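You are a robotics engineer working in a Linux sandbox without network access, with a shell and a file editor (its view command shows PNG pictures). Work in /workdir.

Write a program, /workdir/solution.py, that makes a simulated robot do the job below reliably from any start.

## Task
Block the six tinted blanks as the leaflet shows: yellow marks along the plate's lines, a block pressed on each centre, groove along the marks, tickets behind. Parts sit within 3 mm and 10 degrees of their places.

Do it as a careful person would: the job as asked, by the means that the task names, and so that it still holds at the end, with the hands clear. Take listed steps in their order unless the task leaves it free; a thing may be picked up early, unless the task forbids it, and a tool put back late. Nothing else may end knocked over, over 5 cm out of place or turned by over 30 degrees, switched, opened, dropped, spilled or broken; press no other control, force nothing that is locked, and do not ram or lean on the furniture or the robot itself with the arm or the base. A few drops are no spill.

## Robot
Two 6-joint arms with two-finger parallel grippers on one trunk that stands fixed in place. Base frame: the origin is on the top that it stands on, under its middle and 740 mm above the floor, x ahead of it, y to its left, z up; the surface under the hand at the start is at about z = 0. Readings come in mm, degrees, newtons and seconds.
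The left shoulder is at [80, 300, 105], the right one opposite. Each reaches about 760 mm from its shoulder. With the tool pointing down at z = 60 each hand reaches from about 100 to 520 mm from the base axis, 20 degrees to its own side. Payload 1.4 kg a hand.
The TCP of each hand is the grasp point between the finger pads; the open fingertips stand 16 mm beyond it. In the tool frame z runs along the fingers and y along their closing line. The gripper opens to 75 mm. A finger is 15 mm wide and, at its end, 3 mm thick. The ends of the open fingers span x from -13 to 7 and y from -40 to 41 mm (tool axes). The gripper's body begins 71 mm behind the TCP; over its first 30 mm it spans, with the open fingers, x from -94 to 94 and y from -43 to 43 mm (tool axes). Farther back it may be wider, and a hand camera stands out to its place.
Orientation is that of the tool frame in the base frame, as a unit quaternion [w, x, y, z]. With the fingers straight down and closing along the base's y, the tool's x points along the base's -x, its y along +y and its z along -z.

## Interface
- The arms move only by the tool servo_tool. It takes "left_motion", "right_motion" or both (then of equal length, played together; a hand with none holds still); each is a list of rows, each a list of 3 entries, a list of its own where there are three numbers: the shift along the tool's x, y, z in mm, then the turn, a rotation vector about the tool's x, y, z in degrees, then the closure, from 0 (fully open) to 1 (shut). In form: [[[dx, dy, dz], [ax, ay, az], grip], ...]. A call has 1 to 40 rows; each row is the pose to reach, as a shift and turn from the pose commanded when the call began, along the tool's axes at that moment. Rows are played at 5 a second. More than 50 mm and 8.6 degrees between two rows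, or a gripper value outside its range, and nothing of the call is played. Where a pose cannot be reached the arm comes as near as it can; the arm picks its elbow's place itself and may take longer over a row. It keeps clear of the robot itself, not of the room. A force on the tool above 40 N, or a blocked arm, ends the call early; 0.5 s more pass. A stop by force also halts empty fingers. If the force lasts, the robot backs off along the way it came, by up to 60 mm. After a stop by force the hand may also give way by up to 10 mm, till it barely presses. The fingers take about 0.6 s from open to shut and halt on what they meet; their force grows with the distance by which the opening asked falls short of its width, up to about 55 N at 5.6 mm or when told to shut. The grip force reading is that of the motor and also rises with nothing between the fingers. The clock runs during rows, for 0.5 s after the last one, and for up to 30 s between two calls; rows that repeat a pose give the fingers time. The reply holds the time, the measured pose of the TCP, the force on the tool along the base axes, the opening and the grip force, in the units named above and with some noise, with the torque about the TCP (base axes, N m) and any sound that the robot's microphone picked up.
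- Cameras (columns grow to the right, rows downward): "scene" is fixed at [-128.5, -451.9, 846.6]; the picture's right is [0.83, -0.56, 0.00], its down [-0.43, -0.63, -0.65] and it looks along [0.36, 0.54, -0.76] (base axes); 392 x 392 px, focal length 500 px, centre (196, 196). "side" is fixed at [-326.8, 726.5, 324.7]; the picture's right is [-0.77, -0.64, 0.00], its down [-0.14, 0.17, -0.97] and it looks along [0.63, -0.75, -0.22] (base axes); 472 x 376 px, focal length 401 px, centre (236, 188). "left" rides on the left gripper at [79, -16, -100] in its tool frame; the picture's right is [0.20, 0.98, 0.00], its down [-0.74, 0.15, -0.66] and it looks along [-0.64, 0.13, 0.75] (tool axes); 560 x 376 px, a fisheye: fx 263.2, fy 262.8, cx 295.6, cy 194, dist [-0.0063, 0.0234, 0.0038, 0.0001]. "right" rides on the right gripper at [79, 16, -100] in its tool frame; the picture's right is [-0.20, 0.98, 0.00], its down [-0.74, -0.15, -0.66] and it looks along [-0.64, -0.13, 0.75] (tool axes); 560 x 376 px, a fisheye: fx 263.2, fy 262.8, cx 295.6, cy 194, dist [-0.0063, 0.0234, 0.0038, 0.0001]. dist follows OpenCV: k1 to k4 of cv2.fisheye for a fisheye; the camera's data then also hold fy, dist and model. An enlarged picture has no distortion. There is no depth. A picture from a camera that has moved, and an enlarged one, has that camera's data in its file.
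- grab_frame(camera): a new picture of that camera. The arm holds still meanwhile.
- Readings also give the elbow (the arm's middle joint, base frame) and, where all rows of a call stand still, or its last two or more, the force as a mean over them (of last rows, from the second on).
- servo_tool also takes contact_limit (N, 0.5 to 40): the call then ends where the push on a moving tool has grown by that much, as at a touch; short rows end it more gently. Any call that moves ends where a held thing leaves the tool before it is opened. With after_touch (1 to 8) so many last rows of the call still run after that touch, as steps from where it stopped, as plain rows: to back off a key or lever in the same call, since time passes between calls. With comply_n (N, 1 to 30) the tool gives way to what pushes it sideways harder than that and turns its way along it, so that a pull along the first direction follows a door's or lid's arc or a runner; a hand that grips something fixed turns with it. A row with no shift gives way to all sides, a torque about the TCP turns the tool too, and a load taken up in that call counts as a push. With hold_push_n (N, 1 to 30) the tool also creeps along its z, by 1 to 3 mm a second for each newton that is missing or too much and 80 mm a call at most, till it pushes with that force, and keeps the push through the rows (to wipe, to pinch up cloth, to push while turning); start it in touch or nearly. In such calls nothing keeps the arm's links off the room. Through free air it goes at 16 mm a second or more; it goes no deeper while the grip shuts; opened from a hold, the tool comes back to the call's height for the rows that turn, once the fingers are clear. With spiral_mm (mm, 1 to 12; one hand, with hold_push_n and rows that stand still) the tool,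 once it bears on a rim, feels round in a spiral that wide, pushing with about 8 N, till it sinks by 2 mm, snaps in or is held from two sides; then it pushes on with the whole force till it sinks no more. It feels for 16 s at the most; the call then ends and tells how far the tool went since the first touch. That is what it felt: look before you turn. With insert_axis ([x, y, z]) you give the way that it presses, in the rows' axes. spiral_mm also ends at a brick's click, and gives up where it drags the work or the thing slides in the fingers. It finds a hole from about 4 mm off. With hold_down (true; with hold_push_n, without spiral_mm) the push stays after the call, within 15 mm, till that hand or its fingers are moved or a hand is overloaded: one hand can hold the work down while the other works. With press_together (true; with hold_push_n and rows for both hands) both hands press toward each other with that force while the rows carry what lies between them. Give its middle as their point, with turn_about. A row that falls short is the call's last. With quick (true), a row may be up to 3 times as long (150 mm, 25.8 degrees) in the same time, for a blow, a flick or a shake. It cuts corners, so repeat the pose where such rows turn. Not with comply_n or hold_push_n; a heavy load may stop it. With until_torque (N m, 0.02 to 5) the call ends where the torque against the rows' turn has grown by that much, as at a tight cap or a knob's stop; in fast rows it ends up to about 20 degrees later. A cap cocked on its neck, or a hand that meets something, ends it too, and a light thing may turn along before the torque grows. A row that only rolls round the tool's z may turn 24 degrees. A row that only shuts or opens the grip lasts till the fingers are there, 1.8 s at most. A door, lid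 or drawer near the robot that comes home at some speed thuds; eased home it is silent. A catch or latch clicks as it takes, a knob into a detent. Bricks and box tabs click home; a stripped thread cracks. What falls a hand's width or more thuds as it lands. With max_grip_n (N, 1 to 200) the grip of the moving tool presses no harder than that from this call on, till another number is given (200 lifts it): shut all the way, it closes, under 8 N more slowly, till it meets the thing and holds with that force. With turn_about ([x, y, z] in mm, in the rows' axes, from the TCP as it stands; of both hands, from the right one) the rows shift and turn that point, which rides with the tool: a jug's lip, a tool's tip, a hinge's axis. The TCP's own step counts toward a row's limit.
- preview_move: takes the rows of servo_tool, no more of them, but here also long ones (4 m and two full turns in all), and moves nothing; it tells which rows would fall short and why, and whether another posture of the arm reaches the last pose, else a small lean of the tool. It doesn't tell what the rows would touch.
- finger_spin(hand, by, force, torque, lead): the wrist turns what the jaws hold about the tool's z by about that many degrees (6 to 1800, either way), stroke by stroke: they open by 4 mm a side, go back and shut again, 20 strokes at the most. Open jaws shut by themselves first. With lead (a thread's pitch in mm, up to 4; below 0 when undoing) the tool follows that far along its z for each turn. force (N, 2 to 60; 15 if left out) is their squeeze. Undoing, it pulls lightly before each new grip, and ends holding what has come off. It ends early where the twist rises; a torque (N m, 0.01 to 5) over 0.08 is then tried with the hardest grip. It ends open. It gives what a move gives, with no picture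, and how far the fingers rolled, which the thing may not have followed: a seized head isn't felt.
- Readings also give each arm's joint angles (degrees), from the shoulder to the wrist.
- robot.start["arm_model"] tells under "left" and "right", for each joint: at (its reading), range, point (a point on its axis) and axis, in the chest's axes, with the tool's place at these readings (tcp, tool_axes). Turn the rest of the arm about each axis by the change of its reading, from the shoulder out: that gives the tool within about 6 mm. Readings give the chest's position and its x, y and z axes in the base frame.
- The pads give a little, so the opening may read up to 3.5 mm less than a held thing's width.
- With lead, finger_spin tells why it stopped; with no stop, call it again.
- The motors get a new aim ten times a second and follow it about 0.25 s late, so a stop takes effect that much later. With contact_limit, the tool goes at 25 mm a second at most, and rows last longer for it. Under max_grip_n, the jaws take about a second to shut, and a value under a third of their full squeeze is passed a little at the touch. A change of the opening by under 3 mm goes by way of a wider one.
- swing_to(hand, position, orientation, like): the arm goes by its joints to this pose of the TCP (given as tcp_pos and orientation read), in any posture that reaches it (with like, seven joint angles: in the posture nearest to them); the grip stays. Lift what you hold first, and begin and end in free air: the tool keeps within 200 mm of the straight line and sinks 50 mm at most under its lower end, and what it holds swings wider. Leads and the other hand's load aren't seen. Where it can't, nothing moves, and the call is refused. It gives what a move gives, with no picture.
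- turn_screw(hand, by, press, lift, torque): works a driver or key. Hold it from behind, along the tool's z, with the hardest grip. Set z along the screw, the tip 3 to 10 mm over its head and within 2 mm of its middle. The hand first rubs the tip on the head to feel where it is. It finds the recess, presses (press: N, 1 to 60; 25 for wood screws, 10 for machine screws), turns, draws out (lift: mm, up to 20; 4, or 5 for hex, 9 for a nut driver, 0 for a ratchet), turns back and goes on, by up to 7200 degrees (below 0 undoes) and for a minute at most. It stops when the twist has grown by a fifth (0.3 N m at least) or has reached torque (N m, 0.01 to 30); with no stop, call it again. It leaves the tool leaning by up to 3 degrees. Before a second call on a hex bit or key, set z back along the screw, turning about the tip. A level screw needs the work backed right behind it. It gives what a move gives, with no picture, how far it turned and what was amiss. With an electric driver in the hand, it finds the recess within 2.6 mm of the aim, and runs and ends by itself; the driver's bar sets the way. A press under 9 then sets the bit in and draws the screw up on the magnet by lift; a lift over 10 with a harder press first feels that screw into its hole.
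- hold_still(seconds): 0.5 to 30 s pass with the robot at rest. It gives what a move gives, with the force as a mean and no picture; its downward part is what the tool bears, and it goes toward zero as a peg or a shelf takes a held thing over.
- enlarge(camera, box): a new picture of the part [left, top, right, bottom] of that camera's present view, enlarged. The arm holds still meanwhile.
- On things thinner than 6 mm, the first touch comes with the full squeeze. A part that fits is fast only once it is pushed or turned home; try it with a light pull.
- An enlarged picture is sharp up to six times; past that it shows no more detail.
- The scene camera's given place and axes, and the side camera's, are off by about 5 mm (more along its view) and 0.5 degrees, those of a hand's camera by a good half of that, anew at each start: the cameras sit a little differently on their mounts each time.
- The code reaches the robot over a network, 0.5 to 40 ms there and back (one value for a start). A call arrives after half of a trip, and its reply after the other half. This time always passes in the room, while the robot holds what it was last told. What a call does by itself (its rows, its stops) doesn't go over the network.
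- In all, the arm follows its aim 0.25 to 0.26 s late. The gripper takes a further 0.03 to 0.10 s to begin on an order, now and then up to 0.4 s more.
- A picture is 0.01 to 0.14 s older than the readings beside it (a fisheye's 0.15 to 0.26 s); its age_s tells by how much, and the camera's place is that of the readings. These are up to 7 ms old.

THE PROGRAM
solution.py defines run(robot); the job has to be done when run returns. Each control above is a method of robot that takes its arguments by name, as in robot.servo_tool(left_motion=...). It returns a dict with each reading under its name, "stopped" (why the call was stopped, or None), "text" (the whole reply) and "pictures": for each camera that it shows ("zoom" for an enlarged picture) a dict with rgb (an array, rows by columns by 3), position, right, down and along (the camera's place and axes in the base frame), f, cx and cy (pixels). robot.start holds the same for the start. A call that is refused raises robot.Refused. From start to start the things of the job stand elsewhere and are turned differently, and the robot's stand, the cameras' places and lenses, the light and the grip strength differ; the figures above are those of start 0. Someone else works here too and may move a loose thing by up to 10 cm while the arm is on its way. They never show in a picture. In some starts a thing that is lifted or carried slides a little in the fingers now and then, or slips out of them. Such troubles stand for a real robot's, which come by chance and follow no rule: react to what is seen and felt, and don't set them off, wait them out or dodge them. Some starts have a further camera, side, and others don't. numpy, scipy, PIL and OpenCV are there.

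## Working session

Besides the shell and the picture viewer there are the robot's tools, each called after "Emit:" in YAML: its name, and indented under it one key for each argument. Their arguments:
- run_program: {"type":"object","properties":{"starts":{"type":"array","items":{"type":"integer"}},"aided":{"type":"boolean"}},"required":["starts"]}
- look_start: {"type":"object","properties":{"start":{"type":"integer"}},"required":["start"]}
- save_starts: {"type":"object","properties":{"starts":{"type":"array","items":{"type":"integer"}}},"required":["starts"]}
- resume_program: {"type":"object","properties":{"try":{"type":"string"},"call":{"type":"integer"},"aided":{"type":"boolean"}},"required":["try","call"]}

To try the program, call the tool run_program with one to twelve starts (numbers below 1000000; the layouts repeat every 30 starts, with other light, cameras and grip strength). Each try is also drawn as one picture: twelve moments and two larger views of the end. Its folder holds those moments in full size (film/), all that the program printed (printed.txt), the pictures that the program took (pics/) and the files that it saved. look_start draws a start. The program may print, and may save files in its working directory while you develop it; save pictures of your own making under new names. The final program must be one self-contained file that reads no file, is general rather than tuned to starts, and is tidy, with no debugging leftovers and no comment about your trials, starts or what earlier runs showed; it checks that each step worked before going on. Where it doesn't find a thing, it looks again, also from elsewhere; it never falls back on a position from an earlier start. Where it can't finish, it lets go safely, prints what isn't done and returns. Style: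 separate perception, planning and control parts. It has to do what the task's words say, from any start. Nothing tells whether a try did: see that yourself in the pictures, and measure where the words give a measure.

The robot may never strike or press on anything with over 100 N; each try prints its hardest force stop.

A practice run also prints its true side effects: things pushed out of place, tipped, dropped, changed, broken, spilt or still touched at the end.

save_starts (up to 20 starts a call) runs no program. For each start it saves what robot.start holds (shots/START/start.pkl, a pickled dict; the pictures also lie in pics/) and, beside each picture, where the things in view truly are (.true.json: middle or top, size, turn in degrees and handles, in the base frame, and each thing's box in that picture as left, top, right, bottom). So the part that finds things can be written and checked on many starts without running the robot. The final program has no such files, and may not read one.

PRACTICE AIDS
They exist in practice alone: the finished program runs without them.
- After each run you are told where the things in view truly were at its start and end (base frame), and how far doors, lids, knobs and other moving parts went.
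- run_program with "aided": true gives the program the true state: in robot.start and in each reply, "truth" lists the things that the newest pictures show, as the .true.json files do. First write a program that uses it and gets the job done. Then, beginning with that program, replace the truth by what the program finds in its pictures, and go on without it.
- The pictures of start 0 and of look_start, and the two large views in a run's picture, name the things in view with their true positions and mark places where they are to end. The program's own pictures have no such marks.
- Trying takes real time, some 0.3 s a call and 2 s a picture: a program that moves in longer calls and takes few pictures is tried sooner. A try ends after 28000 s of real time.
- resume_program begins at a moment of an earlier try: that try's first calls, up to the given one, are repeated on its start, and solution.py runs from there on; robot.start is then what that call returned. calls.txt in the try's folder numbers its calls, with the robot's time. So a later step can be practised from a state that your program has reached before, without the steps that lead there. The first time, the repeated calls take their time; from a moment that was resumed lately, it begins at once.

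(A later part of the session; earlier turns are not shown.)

```bash
cd /workdir && cat src/70_job.py src/60_handle.py
```

```text
# ======================================================================================
# The job
# ======================================================================================

@dataclass(eq=False)
class Place:
    """Where a part is to end, in the plate's frame. A block's place lies on a blank's."""

    name: str
    kind: str
    colour: str
    local: np.ndarray
    base: object = None
    tries: int = 0
    failed: list = field(default_factory=list)       # the hand's grasp poses in the tries that failed


def leaflet_steps():
    """The places, in the leaflet's order: blanks, red blocks, blue blocks, tickets."""
    blanks, blocks = [], []
    for (colour, x), row in zip(ROWS.items(), ("front", "back")):
        seats = [Place(f"the {row} {tint} blank", "blank", tint, flat(x, y, 90, PLATE_SEAT_TOP))
                 for tint, y in COLUMNS.items()]
        blanks += seats
        blocks.append([Place(f"the block on {seat.name}", "block", colour, shift(z=BLANK_TOP) @ seat.local, seat)
                       for seat in seats])
    tickets = [Place(f"the {tint} ticket", "ticket", tint, flat(SLOT_X, y, -90, PLATE_TOP))
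               for tint, y in COLUMNS.items()]
    return [blanks, *blocks, tickets]


class Job:
    TRIES, ROUNDS = 7, 3     # for each place, and for the whole job
    ANGLES = ((0, 0), 0), ((90, 0), 0), ((-80, 0), 0), ((0, 120), 30), ((0, -120), -30)     # to look from
    SWEEP = list(itertools.product((250, 430), range(-300, 501, 200)))

    def __init__(self, robot):
        self.scene = Scene()
        self.left, self.right = self.arms = [Arm(robot, side, self.scene) for side in ("left", "right")]
        self.eyes = Eyes(robot, self.scene)
        self.handler = Handler(self.scene, self.eyes)
        self.steps = leaflet_steps()
        self.active, self.rough, self.angles = None, {}, list(self.ANGLES)

    # ---- looking round

    def middle(self, name):
        """The middle (x, y) of a fixture, as well as it is known."""
        frame = self.scene.frame(name) if name in self.scene.fixtures else flat(*self.rough[name])
        return carry(frame, FIXTURES[name].middle)[:2]

    def engage(self, arm):
        """Parks the other arm before this one goes to work."""
        if arm is not self.active:
            if arm is self.left:
                self.right.travel(parking(self.right, self.middle("right board")[1] - 45))
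            else:
                self.left.travel(parking(self.left, self.middle("plate")[1] + 80))
            self.active = arm

    def overlook(self, point, away, swing=0, first=None):
        """Brings a hand's camera over a point and gives its arm, or None if neither gets there."""
        for arm in sorted(self.arms, key=lambda arm: arm is not (first or self.active)):
            pose = viewpoint(arm, np.r_[point[:2], PLATE_TOP], away, swing)
            if pose is not None:
                self.engage(arm)
                arm.travel(pose)
                return arm
        return None

    def find_fixtures(self):
        """Spots the plate and the boards from afar, then makes sure of each from close by."""
        self.rough = spot_fixtures(self.eyes.fixed_view("scene"))
        for name, first in (("plate", self.left), ("left board", self.left), ("right board", self.right)):
            middles = [self.middle(name)]
            if name != "plate":
                middles.append(carry(self.scene.frame("plate"), (*BESIDE[name], 0))[:2])
            for point in [middle + offset for offset, _ in self.angles for middle in middles] + self.SWEEP:
                arm = self.overlook(point, 330, first=first)
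                if arm and self.eyes.find_fixture(arm, name, point):
                    break
            else:
                raise Setback(f"the {name} cannot be found")
            if name != "plate":
                self.eyes.discover(self.eyes.look(arm), arm, self.middle(name), 170)

    def take_stock(self, *hints):
        """Looks from one place after another, first near the hints, until every part is known."""
        middles = [self.middle(name) for name in self.scene.fixtures]
        views = [(centre + offset, swing) for group in (hints, middles)
                 for offset, swing in self.angles for centre in group]
        for point, swing in views:
            if not self.scene.missing():
                return
            arm = self.overlook(point, 260, swing)
            if arm:
                self.eyes.discover(self.eyes.look(arm), arm, point, 170)

    def inspect(self):
        """Looks over the plate once more, and forgets the parts that do not show where they were."""
        for y in COLUMNS.values():
            point = carry(self.scene.frame("plate"), (30, y, 0))
            arm = next(filter(None, (self.overlook(point, away) for away in (200, 260, 330))), None)
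            if arm:
                view = self.eyes.look(arm)
                for part in [part for part in self.scene.parts
                             if part.support == "plate" and abs(part.local[1, 3] - y) < 40]:
                    if not self.eyes.measure(self.eyes.close_on(view, arm, [part]), part):
                        self.scene.parts.remove(part)
        self.take_stock(self.middle("plate"))

    # ---- what is where

    def occupants(self, place):
        """The parts that stand on a place, well or badly."""
        pose, room = self.scene.frame("plate") @ place.local, 2 * BLANK_RADIUS if place.kind == "blank" else 30
        return [part for part in self.scene.all_of(place.kind)
                if part.support not in self.scene.arms and distance(self.scene.pose(part), pose) < room]

    def holder(self, place):
        """The part that fills a place as the leaflet asks, or None."""
        for part in self.occupants(place):
            if part.colour == place.colour and (not place.base or self.holder(place.base)):
                miss = inverse(self.goal(place)) @ self.scene.pose(part)
                period = 360 if part.kind == "ticket" else 180
                if np.linalg.norm(miss[:3, 3]) < 2.9 and abs(wrap(yaw_of(miss), period)) < 8:
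                    return part
        return None

    def goal(self, place):
        if place.base:
            return self.scene.pose(self.occupants(place.base)[0]) @ shift(z=BLANK_TOP)
        return self.scene.frame("plate") @ place.local

    def is_stuck(self, part):
        """Whether a block and a blank, one of them this part, are glued together."""
        partner = {"blank": "block", "block": "blank"}.get(part.kind)
        return any(distance(self.scene.pose(part), self.scene.pose(other)) < BLANK_RADIUS
                   for other in self.scene.all_of(partner))

    def open_places(self, step):
        """The places of a step that are still to be filled, and can be."""
        return [place for place in step if not self.holder(place) and place.tries < self.TRIES
                and (not place.base or self.holder(place.base))]

    def placed_parts(self):
        return [self.holder(place) for step in self.steps for place in step]

    # ---- doing it

    def next_move(self, places):
        """The part, place and plan to go on with, for some places of one step; or None."""
        def plan(part, place):
            if part.colour != place.colour or any(other is not part for other in self.occupants(place)):
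                return None
            return plan_transfer(self.scene, part, self.goal(place), self.arms,
                                 self.occupants(place.base) if place.base else [], place.failed)

        placed = self.placed_parts()
        parts = [part for part in self.scene.all_of(places[0].kind)
                 if part not in placed and not self.is_stuck(part)]
        plans = [[plan(part, place) for place in places] for part in parts]
        costs = np.array([[plan.cost ** 2 if plan else 1e6 for plan in row] for row in plans])
        moves = [(parts[i], places[j], plans[i][j])
                 for i, j in zip(*linear_sum_assignment(costs.reshape(len(parts), len(places)))) if plans[i][j]]
        return min(moves, key=lambda move: move[2].cost + 5 * (move[2].arm is not self.active), default=None)

    def transfer(self, part, place, plan):
        """Takes a part to its place. After a setback it frees the hand and finds the part anew."""
        arm, support, local = plan.arm, part.support, part.local

        def origin():
            return self.scene.frame(support) @ local

        place.tries += 1
        self.engage(arm)
        try:
            self.handler.pick(part, plan)
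            self.handler.place(arm, lambda: self.goal(place) @ plan.flip, place.base and self.holder(place.base))
        except Setback as setback:
            print(f"Trying again for {place.name}: {setback}")
            place.failed.append(origin() @ plan.grip)
            doubtful = {part, setback.part or part}
            hints = [self.scene.pose(other)[:2, 3] for other in doubtful]
            if arm.load and self.handler.holds(arm, part):
                self.handler.put_back(arm, origin)
                hints.append(origin()[:2, 3])
            else:
                self.handler.withdraw(arm, part)
            self.scene.parts = [other for other in self.scene.parts if other not in doubtful]
            self.take_stock(*hints)

    def review(self, places):
        """No way to fill these places is seen, so all parts that are not in place are sought anew."""
        print(f"Looking again for {places[0].name}")
        for place in places:
            place.tries += 2
        placed = self.placed_parts()
        self.scene.parts = [part for part in self.scene.parts if part in placed]
        self.angles.append(self.angles.pop(0))
        self.take_stock()

    def work(self):
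        for _ in range(self.ROUNDS):
            try:
                self.find_fixtures()
                self.take_stock()
                while places := next(filter(None, map(self.open_places, self.steps)), None):
                    if move := self.next_move(places):
                        self.transfer(*move)
                    else:
                        self.review(places)
                self.inspect()
                if not any(map(self.open_places, self.steps)):
                    return
            except Setback as setback:
                print(f"Starting over: {setback}")
                self.let_go()

    def let_go(self):
        """Lowers whatever is still held onto what lies under it, and leaves it there."""
        arm = self.active
        if arm and arm.load:
            part, pose = arm.load, self.scene.pose(arm.load)
            drop = max(0.0, pose[2, 3] - self.scene.floors(pose[None, :2, 3])[0])
            self.scene.parts.remove(part)
            with suppress(Setback):
                arm.move(shift(z=-drop) @ arm.pose, pace=0.2, free=False)
            with suppress(Setback):
                self.handler.withdraw(arm, part)

    def finish(self):
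        if self.active:
            with suppress(Setback):
                self.active.travel(parking(self.active, -1000 * self.active.sign))
        for place in itertools.chain(*self.steps):
            if not self.holder(place):
                print(f"Not done: {place.name}")


def run(robot):
    job = Job(robot)
    job.work()
    job.finish()


class Handler:
    """Picks up and sets down parts, steering each step by the hand's camera.

    A goal is a function that gives a part's pose to be, as the estimate now has it.
    """

    PRESS = 24.0             # newtons on a block

    def __init__(self, scene, eyes):
        self.scene, self.eyes = scene, eyes

    def pick(self, part, plan):
        arm, how = plan.arm, HANDLING[part.kind]
        point = carry(inverse(plan.grip), (0, 0, how.contact))

        def grasp(height=0.0):
            return shift(z=height) @ self.scene.pose(part) @ plan.grip

        arm.set_opening(how.opening)
        arm.travel(grasp(HOVER))
        self.eyes.follow(arm, part)
        if distance(arm.pose, grasp()) > 2.5:
            arm.move(grasp(HOVER - 4), pace=0.5)
        arm.move(grasp(1), pace=0.4, free=False)
        for _ in range(4):
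            self.eyes.follow(arm, part)
            miss = carry(arm.pose, point) - carry(grasp(), point)
            if max(np.linalg.norm(miss[:2]), abs(miss[2])) < how.slack:
                break
            arm.nudge(grasp(), point, 0.9)
            arm.level(grasp(), point)
        if np.linalg.norm(miss) > 5:
            raise Setback(f"the fingers do not get round the {part}")
        arm.grip(0, max_grip_n=how.squeeze)
        if not self.holds(arm, part):
            raise Setback(f"the fingers missed the {part}")
        self.scene.put(part, self.scene.pose(part), arm.side)
        part.local = between_pads(part.local, part.kind, how.contact)
        arm.move(shift(z=HOVER) @ arm.pose, pace=0.4)
        self.eyes.follow(arm, part)

    @staticmethod
    def holds(arm, part):
        return not arm.slipped and -4.5 < arm.opening - HANDLING[part.kind].width < 1.5

    @staticmethod
    def hand_for(arm, pose, lead=(0, 0, 0)):
        """The hand's pose with its load at a pose, and where in the hand the load's lead lies."""
        return pose @ inverse(arm.load.local), carry(arm.load.local, lead)

    def miss(self, part, pose, lead=(0, 0, 0)):
        """How far a part's lead is from where it would be with the part at a pose."""
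        return carry(self.scene.pose(part), lead) - carry(pose, lead)

    def place(self, arm, goal, base=None):
        """Sets the held part at its goal. A block has a base, the blank that it goes on."""
        part = arm.load
        arm.travel(self.hand_for(arm, shift(z=HOVER + 5) @ goal())[0])
        self.eyes.follow(arm, part, base)
        if base:
            self.stick(arm, goal, base)
        else:
            self.insert(arm, goal)
        self.release(arm, goal())
        self.eyes.follow(arm, part, base)

    def steer(self, arm, goal, lead, within, looks, base=None):
        """Brings the held part's lead over a goal, so that the shoulder alone can lower it there.

        Tells whether that came right within so many looks.
        """
        part, height = arm.load, 13.0 if base else 10.0
        for look in range(looks):
            target = self.hand_for(arm, goal(), lead)
            if look == 0 or np.abs(arm.misaim(*target)).max() > 6:
                arm.poise(*target, height)
            else:
                arm.nudge(*target, 0.7 * within, height)
            self.eyes.follow(arm, part, base)
            if np.abs(arm.misaim(*self.hand_for(arm, goal(), lead))).max() < within * (1 + look / 6):
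                return True
        return False

    def stick(self, arm, goal, base):
        """Presses a block onto its blank. The pad takes at the first touch, so it aims well."""
        part = arm.load
        if not any(self.steer(arm, goal, (0, 0, 0), 0.55, 7, base) for _ in range(3)):
            raise Setback(f"the {part} could not be steered over its blank")
        try:
            arm.swing(*self.hand_for(arm, shift(z=-3) @ goal()))
            self.press(arm, part)
        except Setback:
            self.release(arm, goal())        # lifting it now would lift the blank as well
            raise

    def press(self, arm, part):
        force = self.PRESS
        for _ in range(4):
            arm.push(force, part.local[:3, 3], seconds=2)
            felt = arm.force[2]
            if felt > self.PRESS - 4:
                break
            force += min(5, self.PRESS - felt)
        arm.push(0, part.local[:3, 3])
        if felt < self.PRESS / 2:
            raise Setback(f"the {part} met nothing to be pressed on")

    def insert(self, arm, goal):
        """Lowers a blank between its pins, or a ticket into its slot with one corner first.

        Where it comes down on a rim, it is lifted and tried again, a little to one side.
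        """
        part = arm.load
        if part.kind == "ticket":
            near = np.sign(part.local[0, 0])
            lead, tilt, depth, within = near * TICKET_HALF * X, near * 3.0, SLOT_TOP - PLATE_TOP, 0.5
        else:
            lead, tilt, depth, within = np.zeros(3), 0.0, PIN_TOP - PLATE_SEAT_TOP - 2, 0.7
        for aside in 2 * [(0, 0), (0, 0), (0, 0.6), (0, -0.6), (0.7, 0), (-0.7, 0)]:
            entry = shift(*aside, depth) @ shift(*lead) @ turn(Y, tilt) @ shift(*-lead)
            self.steer(arm, lambda: goal() @ entry, lead, within, 4)
            arm.swing(*self.hand_for(arm, shift(z=-6.5) @ goal() @ entry, lead))
            self.eyes.follow(arm, part)
            miss = self.miss(part, goal() @ entry, lead)
            if miss[2] < -1.5 and np.linalg.norm(miss[:2]) < 4 and self.sink(arm, goal):
                return
        raise Setback(f"the {part} does not go into its place")

    def sink(self, arm, goal):
        """Lets a part that has entered its place go all the way down. Tells whether it did."""
        for beyond in (1, 3, 6):
            if self.miss(arm.load, goal())[2] < 1.5:
                break
            arm.move(self.hand_for(arm, shift(z=-beyond) @ goal())[0], pace=0.15, free=False)
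            self.eyes.follow(arm, arm.load)
        miss = self.miss(arm.load, goal())
        return miss[2] < 2.7 and np.linalg.norm(miss[:2]) < 4

    def release(self, arm, pose):
        """Opens the fingers and rises, leaving the held part at about a pose."""
        part = arm.load
        self.scene.put(part, pose)
        if part.kind == "block":
            arm.grip(HANDLING["block"].width + 2.5)        # it settles on the dome between the pads
        self.withdraw(arm, part)

    @staticmethod
    def withdraw(arm, part):
        arm.grip(HANDLING[part.kind].opening)
        arm.move(shift(z=HOVER) @ arm.pose, pace=0.5)

    def put_back(self, arm, origin):
        """Returns the held part to where it came from: by sight if it can, else by the readings."""
        try:
            self.place(arm, origin)
        except Setback:
            if arm.load:
                hand = self.hand_for(arm, origin())[0]
                arm.travel(shift(z=HOVER) @ hand)
                arm.move(hand, pace=0.2, free=False)
                self.release(arm, origin())
```

```bash
cd /workdir && cat src/10_geometry.py src/20_edges.py src/22_models.py
```

```text
"""Block six tinted lens blanks on the blocking plate, as the leaflet shows.

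The arms' readings are off by millimetres and degrees, so every grasp and every placing is
steered by the hand camera: edge models of the plate, the boards, the parts and the fingers are
traced in each picture. Lengths are in mm, angles in degrees, poses are 4 x 4 matrices.
"""
import itertools
from contextlib import suppress
from dataclasses import dataclass, field
from functools import lru_cache

import cv2
import numpy as np
from scipy import ndimage
from scipy.optimize import linear_sum_assignment
from scipy.spatial import ConvexHull
from scipy.spatial.transform import Rotation


class Setback(Exception):
    """A step did not work, perhaps because a part was not where it was thought to be."""

    def __init__(self, reason, part=None):
        super().__init__(reason)
        self.part = part


# ======================================================================================
# Geometry
# ======================================================================================

X, Y, Z = np.eye(3)


def shift(x=0.0, y=0.0, z=0.0):
    pose = np.eye(4)
    pose[:3, 3] = x, y, z
    return pose


def twist(vector):
    """The pose with the shift vector[:3] and the rotation vector vector[3:]."""
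    pose = shift(*vector[:3])
    pose[:3, :3] = cv2.Rodrigues(np.radians(np.asarray(vector[3:6], float)))[0]
    return pose


def untwist(pose):
    return np.r_[pose[:3, 3], Rotation.from_matrix(pose[:3, :3]).as_rotvec(degrees=True)]


def turn(axis, degrees):
    return twist(np.r_[0, 0, 0, axis * degrees])


def flat(x, y, yaw, z=0.0):
    return shift(x, y, z) @ turn(Z, yaw)


def inverse(pose):
    return np.linalg.inv(pose)


def carry(pose, points):
    return np.asarray(points, float) @ pose[:3, :3].T + pose[:3, 3]


def unit(vectors):
    vectors = np.asarray(vectors, float)
    return vectors / np.maximum(np.linalg.norm(vectors, axis=-1, keepdims=True), 1e-9)


def wrap(degrees, period=360.0):
    return (degrees + period / 2) % period - period / 2


def yaw_of(pose):
    return np.degrees(np.arctan2(pose[1, 0], pose[0, 0]))


def distance(a, b):
    """How far apart two poses are, seen from above."""
    return float(np.linalg.norm(a[:2, 3] - b[:2, 3]))


@dataclass
class Solid:
    """A convex body, kept as its bounding planes and as points along its edges."""

    planes: np.ndarray
    wire: np.ndarray

    @classmethod
    def hull(cls, corners):
        corners = np.array(corners, float)
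        planes = np.unique(ConvexHull(corners).equations.round(4), axis=0)
        touching = (np.abs(corners @ planes[:, :3].T + planes[:, 3]) < 0.05).astype(int)
        pairs = corners[np.argwhere(np.triu(touching @ touching.T >= 2, 1))]
        wire = [np.linspace(a, b, 2 + int(np.linalg.norm(b - a) / 6)) for a, b in pairs]
        return cls(planes, np.unique(np.concatenate(wire), axis=0))

    @classmethod
    def box(cls, xs, ys, zs):
        return cls.hull(list(itertools.product(xs, ys, zs)))

    @classmethod
    def drum(cls, x, y, radii, zs, sides=16):
        """An upright cylinder; radii is one number or the two half axes of an oval."""
        angles = np.arange(sides) * 2 * np.pi / sides
        ring = np.c_[np.cos(angles), np.sin(angles)] * radii + [x, y]
        return cls.hull([(*point, z) for point in ring for z in zs])

    def at(self, pose):
        return Solid(self.planes @ inverse(pose), carry(pose, self.wire))

    def clearance(self, points):
        """A lower bound of each point's distance from the body; negative inside."""
        return (points @ self.planes[:, :3].T + self.planes[:, 3]).max(axis=-1)

    def gap(self, other):
        return min(self.clearance(other.wire).min(), other.clearance(self.wire).min())

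    def hides(self, eye, points, margin):
        """Whether the body, grown by the margin, lies between the eye and each point."""
        start = self.planes[:, :3] @ eye + self.planes[:, 3] - margin
        slope = (points - eye) @ self.planes[:, :3].T
        slope = np.where(np.abs(slope) < 1e-9, 1e-9, slope)
        crossing = -start / slope
        enters = np.where(slope < 0, crossing, 0.0).max(axis=-1)
        leaves = np.where(slope > 0, crossing, 1.0).min(axis=-1)
        return enters < np.minimum(leaves, 1.0)


class Kinematics:
    """Forward and inverse kinematics of one arm, for many postures at a time.

    errors holds by how much the six joints read off, then the shift and the tilt of the arm's foot.
    """

    JOINTS, EXACT = [0, 1, 3, 4, 5, 6], np.zeros(11)
    SHOULDER, ELBOW, WRIST, ROLL = 1, 2, [3, 4, 5], 5

    def __init__(self, start, side):
        model = start["arm_model"][side]
        chest = np.eye(4)
        chest[:3, :3] = np.array(start["chest axes"]).T
        chest[:3, 3] = start["chest position"]
        self.rest = np.array(model["at"])[self.JOINTS]
        self.limits = np.array(model["range"], float)[self.JOINTS]
        self.limits[self.ELBOW, 0] += 6.0        # the arm is not steady when nearly straight
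        self.points = carry(chest, model["point"])[self.JOINTS]
        self.axes = unit(np.array(model["axis"])[self.JOINTS] @ chest[:3, :3].T)
        tool = shift(*model["tcp"])
        tool[:3, :3] = Rotation.from_matrix(np.array(model["tool_axes"]).T).as_matrix()
        self.tool = chest @ tool
        self.base = self.points[0]

    def _links(self, joints, errors):
        """The motion of each link away from the rest posture."""
        angles = np.radians(joints + errors[:6] - self.rest)
        motion, links = shift(*self.base) @ twist(np.r_[errors[6:], 0]) @ shift(*-self.base), []
        for k, (point, axis) in enumerate(zip(self.points, self.axes)):
            cross = np.cross(np.eye(3), axis)
            angle = angles[..., k, None, None]
            spin = np.eye(3) + np.sin(angle) * cross + (1 - np.cos(angle)) * (cross @ cross)
            step = np.zeros(spin.shape[:-2] + (4, 4))
            step[..., :3, :3], step[..., :3, 3], step[..., 3, 3] = spin, point - spin @ point, 1
            motion = motion @ step
            links.append(motion)
        return links

    def forward(self, joints, errors=EXACT):
        return self._links(np.asarray(joints, float), errors)[-1] @ self.tool

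    def _rates(self, links, points):
        """For each joint, the velocity of a point of the hand and the hand's spin, per radian."""
        rates = []
        for link, point, axis in zip(links, self.points, self.axes):
            direction = link[..., :3, :3] @ axis
            pivot = link[..., :3, :3] @ point + link[..., :3, 3]
            rates.append(np.concatenate([np.cross(direction, points - pivot), direction], axis=-1))
        return np.stack(rates, axis=-2)

    def rates(self, joints, point, errors=EXACT):
        return self._rates(self._links(joints, errors), point)

    def azimuth(self, point):
        offset = np.asarray(point)[..., :2] - self.base[:2]
        return np.degrees(np.arctan2(offset[..., 1], offset[..., 0]))

    def _seed(self, poses):
        heading = self.azimuth(poses[:, :3, 3] - 150 * poses[:, :3, 2])
        facing = np.degrees(np.arctan2(-poses[:, 0, 1], poses[:, 1, 1]))
        joints = np.tile(self.rest, (len(poses), 1))
        joints[:, 0] = heading * np.sign(self.axes[0, 2])
        joints[:, self.ROLL] = wrap(facing - heading) * np.sign(self.axes[self.ROLL, 2])
        return joints

    def solve(self, poses, errors=EXACT, seed=None):
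        """Joint readings for a stack of poses, and how far each stays from the joints' ends.

        That margin is negative for a pose out of reach.
        """
        poses = np.reshape(poses, (-1, 4, 4))
        joints = self._seed(poses) if seed is None else np.tile(seed, (len(poses), 1))
        lever = 200.0
        for _ in range(25):
            links = self._links(joints, errors)
            tool = links[-1] @ self.tool
            spin = Rotation.from_matrix(poses[:, :3, :3] @ tool[:, :3, :3].transpose(0, 2, 1))
            error = np.c_[poses[:, :3, 3] - tool[:, :3, 3], lever * spin.as_rotvec()]
            miss = np.linalg.norm(error, axis=1)
            if miss.max() < 0.01:
                break
            rates = self._rates(links, tool[:, :3, 3]) * np.repeat([1, lever], 3)
            normal = rates @ rates.transpose(0, 2, 1) + 4.0 * np.eye(6)
            step = np.degrees(np.linalg.solve(normal, rates @ error[..., None])[..., 0])
            joints = joints + step * np.minimum(1, 25 / (np.abs(step).max(axis=1) + 1e-9))[:, None]
            joints[:, self.ELBOW] = np.clip(joints[:, self.ELBOW], *self.limits[self.ELBOW])
        joints[:, self.ROLL] = wrap(joints[:, self.ROLL])
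        room = np.minimum(joints - self.limits[:, 0], self.limits[:, 1] - joints)
        room[:, self.ELBOW] /= 4
        return joints, np.where(miss < 0.3, room.min(axis=1), -miss)


# ======================================================================================
# Models: the edges that a camera can trace on each thing, and the room that it fills
# ======================================================================================

LIGHT, YELLOW, RED, BLUE = range(4)      # picture channels
HIGHER, LOWER, EITHER = 1, -1, 0         # the channel inside an edge, against outside


class Edges:
    """Sample points along edges, as a table with one row for each point.

    tangent runs along the edge and inward points to the thing's side of it. With a width, the
    edge is a stripe. With faces, the normals on its two sides, it counts only as a silhouette.
    With clear, it counts only where so many mm behind it hold nothing of the thing itself.
    """

    COLUMNS = ("point", "tangent", "inward", "faces", "channel", "sign", "width", "clear")

    def __init__(self, **columns):
        self.__dict__.update(columns)

    @classmethod
    def sample(cls, points, tangent, inward, sign, channel=LIGHT, width=0.0, faces=(0, 0), clear=0.0):
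        count = len(points)
        rows = lambda value: np.broadcast_to(value, (count, 3)).astype(float)
        return cls(point=rows(points), tangent=unit(rows(tangent)), inward=unit(rows(inward)),
                   faces=np.stack([rows(face) for face in faces], axis=1),
                   channel=np.full(count, channel), sign=np.full(count, sign),
                   width=np.full(count, float(width)), clear=np.full(count, float(clear)))

    @classmethod
    def line(cls, a, b, spacing, inward, sign, **looks):
        a, b = np.array(a, float), np.array(b, float)
        count = max(1, round(np.linalg.norm(b - a) / spacing))
        share = (np.arange(count)[:, None] + 0.5) / count
        return cls.sample(a + share * (b - a), b - a, inward, sign, **looks)

    @classmethod
    def stripe(cls, a, b, spacing, width, sign=LOWER, **looks):
        across = np.cross(np.subtract(b, a), Z)
        return cls.line(a, b, spacing, across, sign, width=width, **looks)

    @classmethod
    def rectangle(cls, xs, ys, z, spacing, sign, **looks):
        corners = [np.array([xs[i], ys[j], z], float) for i, j in ((0, 0), (1, 0), (1, 1), (0, 1))]
        return cls.join(cls.line(a, b, spacing, np.cross(Z, b - a), sign, **looks)
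                        for a, b in zip(corners, corners[1:] + corners[:1]))

    @classmethod
    def rim(cls, centre, radii, count, sign, end=None, **looks):
        """A level circle or oval. With end (Z or -Z) it is that end of a drum, in silhouette."""
        angles = (np.arange(count) + 0.5) * 2 * np.pi / count
        radii = np.r_[np.broadcast_to(radii, 2), 0]
        spokes = np.c_[np.cos(angles), np.sin(angles), np.zeros(count)]
        tangent = np.cross(Z, spokes) * radii
        outward = unit(np.cross(tangent, Z))
        if end is None:
            return cls.sample(spokes * radii + centre, tangent, -outward, sign, **looks)
        return cls.sample(spokes * radii + centre, tangent, -outward - end, sign,
                          faces=(outward, end), clear=25, **looks)

    @classmethod
    def join(cls, tables):
        tables = list(tables)
        return cls(**{name: np.concatenate([getattr(table, name) for table in tables])
                      for name in cls.COLUMNS})

    def __len__(self):
        return len(self.point)

    def __getitem__(self, rows):
        return Edges(**{name: getattr(self, name)[rows] for name in self.COLUMNS})

    def at(self, pose):
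        spin = pose[:3, :3].T
        return Edges(point=carry(pose, self.point), tangent=self.tangent @ spin,
                     inward=self.inward @ spin, faces=self.faces @ spin,
                     channel=self.channel, sign=self.sign, width=self.width, clear=self.clear)

    def facing(self, eye):
        """Which rows can show from there, by the faces on their two sides."""
        toward = np.einsum("nkj,nj->nk", self.faces, eye - self.point)
        return toward.prod(axis=1) <= 0


@dataclass
class Model:
    edges: Edges
    solids: list
    slab: list = field(default_factory=list)      # more of its body, which hides nothing

    @property
    def middle(self):
        return self.slab[0].wire.mean(axis=0)


COLUMNS = {"grey": 80.0, "brown": 0.0, "green": -80.0}     # the plate's y for each tint
ROWS = {"red": -40.0, "blue": 40.0}                        # the plate's x for each block colour
PLATE_OUTLINE = (-85.0, 114.8), (-125.0, 125.0)
PLATE_TOP, PLATE_SEAT_TOP, PIN_TOP, SLOT_TOP = 10.0, 22.0, 28.0, 23.0
SEAT_RADIUS, PIN_OFFSET, SLOT_X = 18.55, 21.3, 100.0
BOARD_OUTLINE, LINER = ((-124.5, 144.8), (-31.7, 99.7)), ((-120.0, 10.0), (55.9, 98.2))
BOARD_TOP, LINER_TOP, BOARD_SEAT_TOP, HOLDER_TOP = 7.6, 9.4, 20.0, 21.0
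BOARD_SEATS, BOARD_HOLDERS, HOLDER_Y = (-85.0, 0.0, 85.0), (31.3, 101.5, 136.5), 65.0
BLANK_RADIUS, BLANK_RIM, BLANK_TOP = 27.6, 5.0, 8.0
MARK_TOP, MARK_WIDTH, DOT_RADIUS, DOT_X = 8.35, 1.5, 2.2, 20.1
FLANGE, PAD, FLANGE_TOP = (12.5, 9.47), 0.6, 2.85
HUB_RADIUS, BLOCK_TOP, GROOVE_HALF, GROOVE_FLOOR = 7.47, 13.85, 1.42, 11.25
TICKET_HALF, TICKET_HEIGHT, TICKET_THICKNESS = 30.0, 50.0, 1.1
TICKET_TINT = [(x, 0, z) for x in range(-24, 25, 4) for z in (20, 24, 48)] + [
    (x, 0, z) for x in (-28.2, 28.2) for z in range(28, 47, 3)]          # points on its tinted card
TICKET_LABEL = [(x, 0, z) for x in range(-22, 23, 4) for z in (30, 43)]  # and on its pale label
BLANK_TINT = [(x, y, BLANK_TOP - 1) for x in range(-18, 19, 4) for y in (-17, -13, 13, 17)]
FINGER_END = 16.0
DOWN = np.diag([-1.0, 1.0, -1.0, 1.0])                     # fingers down, closing along y


def mirrored(model):
    flip = np.diag([1.0, -1.0, 1.0, 1.0])
    return Model(model.edges.at(flip), [solid.at(flip) for solid in model.solids],
                 [solid.at(flip) for solid in model.slab])


def plate_model():
    """The plate about the middle of its six seats, x away from the robot."""
    edges = [Edges.rectangle(*PLATE_OUTLINE, PLATE_TOP, 5, HIGHER)]
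    solids = []
    for x, y in itertools.product(ROWS.values(), COLUMNS.values()):
        edges.append(Edges.rim((x, y, PLATE_SEAT_TOP), SEAT_RADIUS, 16, EITHER))
        solids.append(Solid.drum(x, y, SEAT_RADIUS, (PLATE_TOP, PLATE_SEAT_TOP)))
        for dx, dy in itertools.product((-PIN_OFFSET, PIN_OFFSET), repeat=2):
            solids.append(Solid.drum(x + dx, y + dy, 2.5, (PLATE_TOP, PIN_TOP), sides=4))
    for x in ROWS.values():
        edges.append(Edges.stripe((x, -122, PLATE_TOP), (x, 122, PLATE_TOP), 3, 0.8))
    letters = [((22, 43.8), (33, 43.8)), ((19.7, 34), (19.7, 41)),
               ((-60, 44.66), (-50, 44.66)), ((-48, 38), (-48, 42))]
    for (a, b), y in itertools.product(letters, (0, -80)):
        edges.append(Edges.stripe((*a, PLATE_TOP), (*b, PLATE_TOP), 2, 2.5).at(shift(y=y)))
    for y in COLUMNS.values():
        edges.append(Edges.stripe((SLOT_X, y - 29, SLOT_TOP), (SLOT_X, y + 29, SLOT_TOP), 4, 2.3))
        solids.append(Solid.box((SLOT_X - 5, SLOT_X + 5), (y - 35, y + 35), (PLATE_TOP, SLOT_TOP)))
    leaflet = Solid.hull([(x, y, z) for x, z in ((190, 0), (340, 265), (400, 0), (400, 265))
                          for y in (-350, 350)])
    return Model(Edges.join(edges), solids + [leaflet], [Solid.box(*PLATE_OUTLINE, (0, PLATE_TOP))])


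def board_model(holders):
    """The left board about its middle seat, y away from the plate."""
    edges = [Edges.rectangle(*BOARD_OUTLINE, BOARD_TOP, 5, EITHER),
             Edges.rectangle(*LINER, LINER_TOP, 4, HIGHER, channel=YELLOW)]
    edges += [Edges.rim((x, 0, BOARD_SEAT_TOP), SEAT_RADIUS, 16, EITHER) for x in BOARD_SEATS]
    solids = [Solid.drum(x, 0, SEAT_RADIUS, (BOARD_TOP, BOARD_SEAT_TOP)) for x in BOARD_SEATS]
    solids += [Solid.box((x - 5, x + 5), (HOLDER_Y - 35, HOLDER_Y + 35), (BOARD_TOP, HOLDER_TOP))
               for x in holders]
    slabs = [Solid.box(*BOARD_OUTLINE, (0, BOARD_TOP)), Solid.box(*LINER, (0, LINER_TOP))]
    return Model(Edges.join(edges), solids, slabs)


def blank_model():
    """A blank about the middle of its underside, x along the yellow marks."""
    def dome(x):
        return x, 0, MARK_TOP - (BLANK_TOP - BLANK_RIM) * (x / BLANK_RADIUS) ** 2

    edges = [Edges.rim((0, 0, 0), BLANK_RADIUS, 60, LOWER, end=-Z),
             Edges.rim((0, 0, BLANK_RIM), BLANK_RADIUS, 60, LOWER, end=Z)]
    edges += [Edges.stripe(dome(side * 4), dome(side * 16), 1.0, MARK_WIDTH, HIGHER, channel=YELLOW)
              for side in (-1, 1)]
    edges += [Edges.rim(dome(x), DOT_RADIUS, 6, HIGHER, channel=YELLOW) for x in (-DOT_X, 0, DOT_X)]
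    return Model(Edges.join(edges), [Solid.drum(0, 0, BLANK_RADIUS, (0, BLANK_RIM))],
                 [Solid.drum(0, 0, 12, (0, BLANK_TOP), sides=8)])


def block_model(channel):
    """A block about the middle of its pad, x along the groove."""
    edges = [Edges.rim((0, 0, PAD), FLANGE, 40, HIGHER, end=-Z, channel=channel),
             Edges.rim((0, 0, FLANGE_TOP), FLANGE, 40, HIGHER, end=Z, channel=channel)]
    top = Edges.rim((0, 0, BLOCK_TOP), HUB_RADIUS, 40, HIGHER, end=Z, channel=channel)
    edges.append(top[np.abs(top.point[:, 1]) > GROOVE_HALF + 0.3])
    for angle in range(0, 360, 10):
        side = Edges.line((HUB_RADIUS, 0, FLANGE_TOP + 4), (HUB_RADIUS, 0, GROOVE_FLOOR), 1.2, -X, HIGHER,
                          channel=channel, faces=(turn(Z, -5)[:3, 0], turn(Z, 5)[:3, 0]), clear=25)
        edges.append(side.at(turn(Z, angle)))
    solids = [Solid.drum(0, 0, FLANGE, (PAD, FLANGE_TOP)),
              Solid.drum(0, 0, HUB_RADIUS, (FLANGE_TOP, GROOVE_FLOOR))]
    arc = np.radians(np.linspace(-78, 78, 7))
    for s in (1, -1):
        edges += [Edges.line((-6, s * GROOVE_HALF, z), (6, s * GROOVE_HALF, z), 1.2, s * Y, HIGHER,
                             channel=channel, faces=faces)
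                  for z, faces in ((GROOVE_FLOOR, (-Z, -s * Y)), (BLOCK_TOP, (Z, -s * Y)))]
        solids.append(Solid.hull([(HUB_RADIUS * np.sin(a), s * HUB_RADIUS * np.cos(a), z)
                                  for a in arc for z in (GROOVE_FLOOR - 2, BLOCK_TOP)]))
    return Model(Edges.join(edges), solids)


def ticket_model():
    """A ticket about the middle of its lower edge, x along that edge."""
    half = np.array([TICKET_HALF, TICKET_THICKNESS / 2, TICKET_HEIGHT / 2])
    edges = []
    for run, one, other in ((X, Y, Z), (Y, Z, X), (Z, X, Y)):
        for a, b in itertools.product((one, -one), (other, -other)):
            middle = (a + b + Z) * half
            edges.append(Edges.line(middle - run * half, middle + run * half, 2.0,
                                    -(a + b) * half, EITHER, faces=(a, b)))
    label = Edges.rectangle((-26.65, 26.65), (27.6, 46.0), 0, 2.5, HIGHER).at(turn(X, 90))
    label.faces[:] = (0, 1, -0.18), (0, -1, -0.18)         # it does not show from near edge-on
    edges += [label.at(shift(y=side * half[1])) for side in (1, -1)]
    return Model(Edges.join(edges), [Solid.box(*zip((Z - 1) * half, (Z + 1) * half))])


@lru_cache(maxsize=None)
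def hand_solids(opening):
    """The fingers at this opening and the gripper's body, in the tool frame."""
    levels = [(FINGER_END, -5, 3), (-12, -29, 7.5), (-71, -85, 31)]      # z, back's x, thickness
    fingers = [Solid.hull([(x, side * (opening / 2 + y), z) for z, back, thick in levels[k:k + 2]
                           for x, y in ((7, 0), (7, thick), (back, 0), (back, 3))])
               for k in (0, 1) for side in (1, -1)]
    return fingers + [Solid.box((-94, 10), (-94, 94), (-101, -71))]


def finger_edges(opening, side):
    """The outline of the open fingers as their camera sees it; side is 1 for the left hand."""
    edges = []
    for s in (1, -1):
        def outline(a, b, share, inward):
            a, b = (np.array([x, s * (opening / 2 + y), z]) for x, y, z in (a, b))
            edges.append(Edges.line(a + share[0] * (b - a), a + share[1] * (b - a), 2, inward, LOWER))

        outline((7.1, 2.35, 16), (7.1, 7.48, -12.35), (0.12, 0.9), -s * Y)
        outline((7.1, 7.48, -12.35), (7.1, 22.47, -48), (0.08, 0.8), -s * Y)
        outline((-2.18, -0.55, 16), (-37.77, 1.34, -22), (0.1, 0.9), X + s * Y)
    return Edges.join(edges)


FIXTURES = {"plate": plate_model(), "left board": board_model(BOARD_HOLDERS),
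            "right board": mirrored(board_model(()))}
ROBOT_FOOT = Solid.drum(0, 0, 50, (0, 150))
CAMERA_BRACKET = Solid.box((10, 94), (-43, 43), (-125, -71))
BLANK, TICKET = blank_model(), ticket_model()
BLOCKS = {"red": block_model(RED), "blue": block_model(BLUE)}
```

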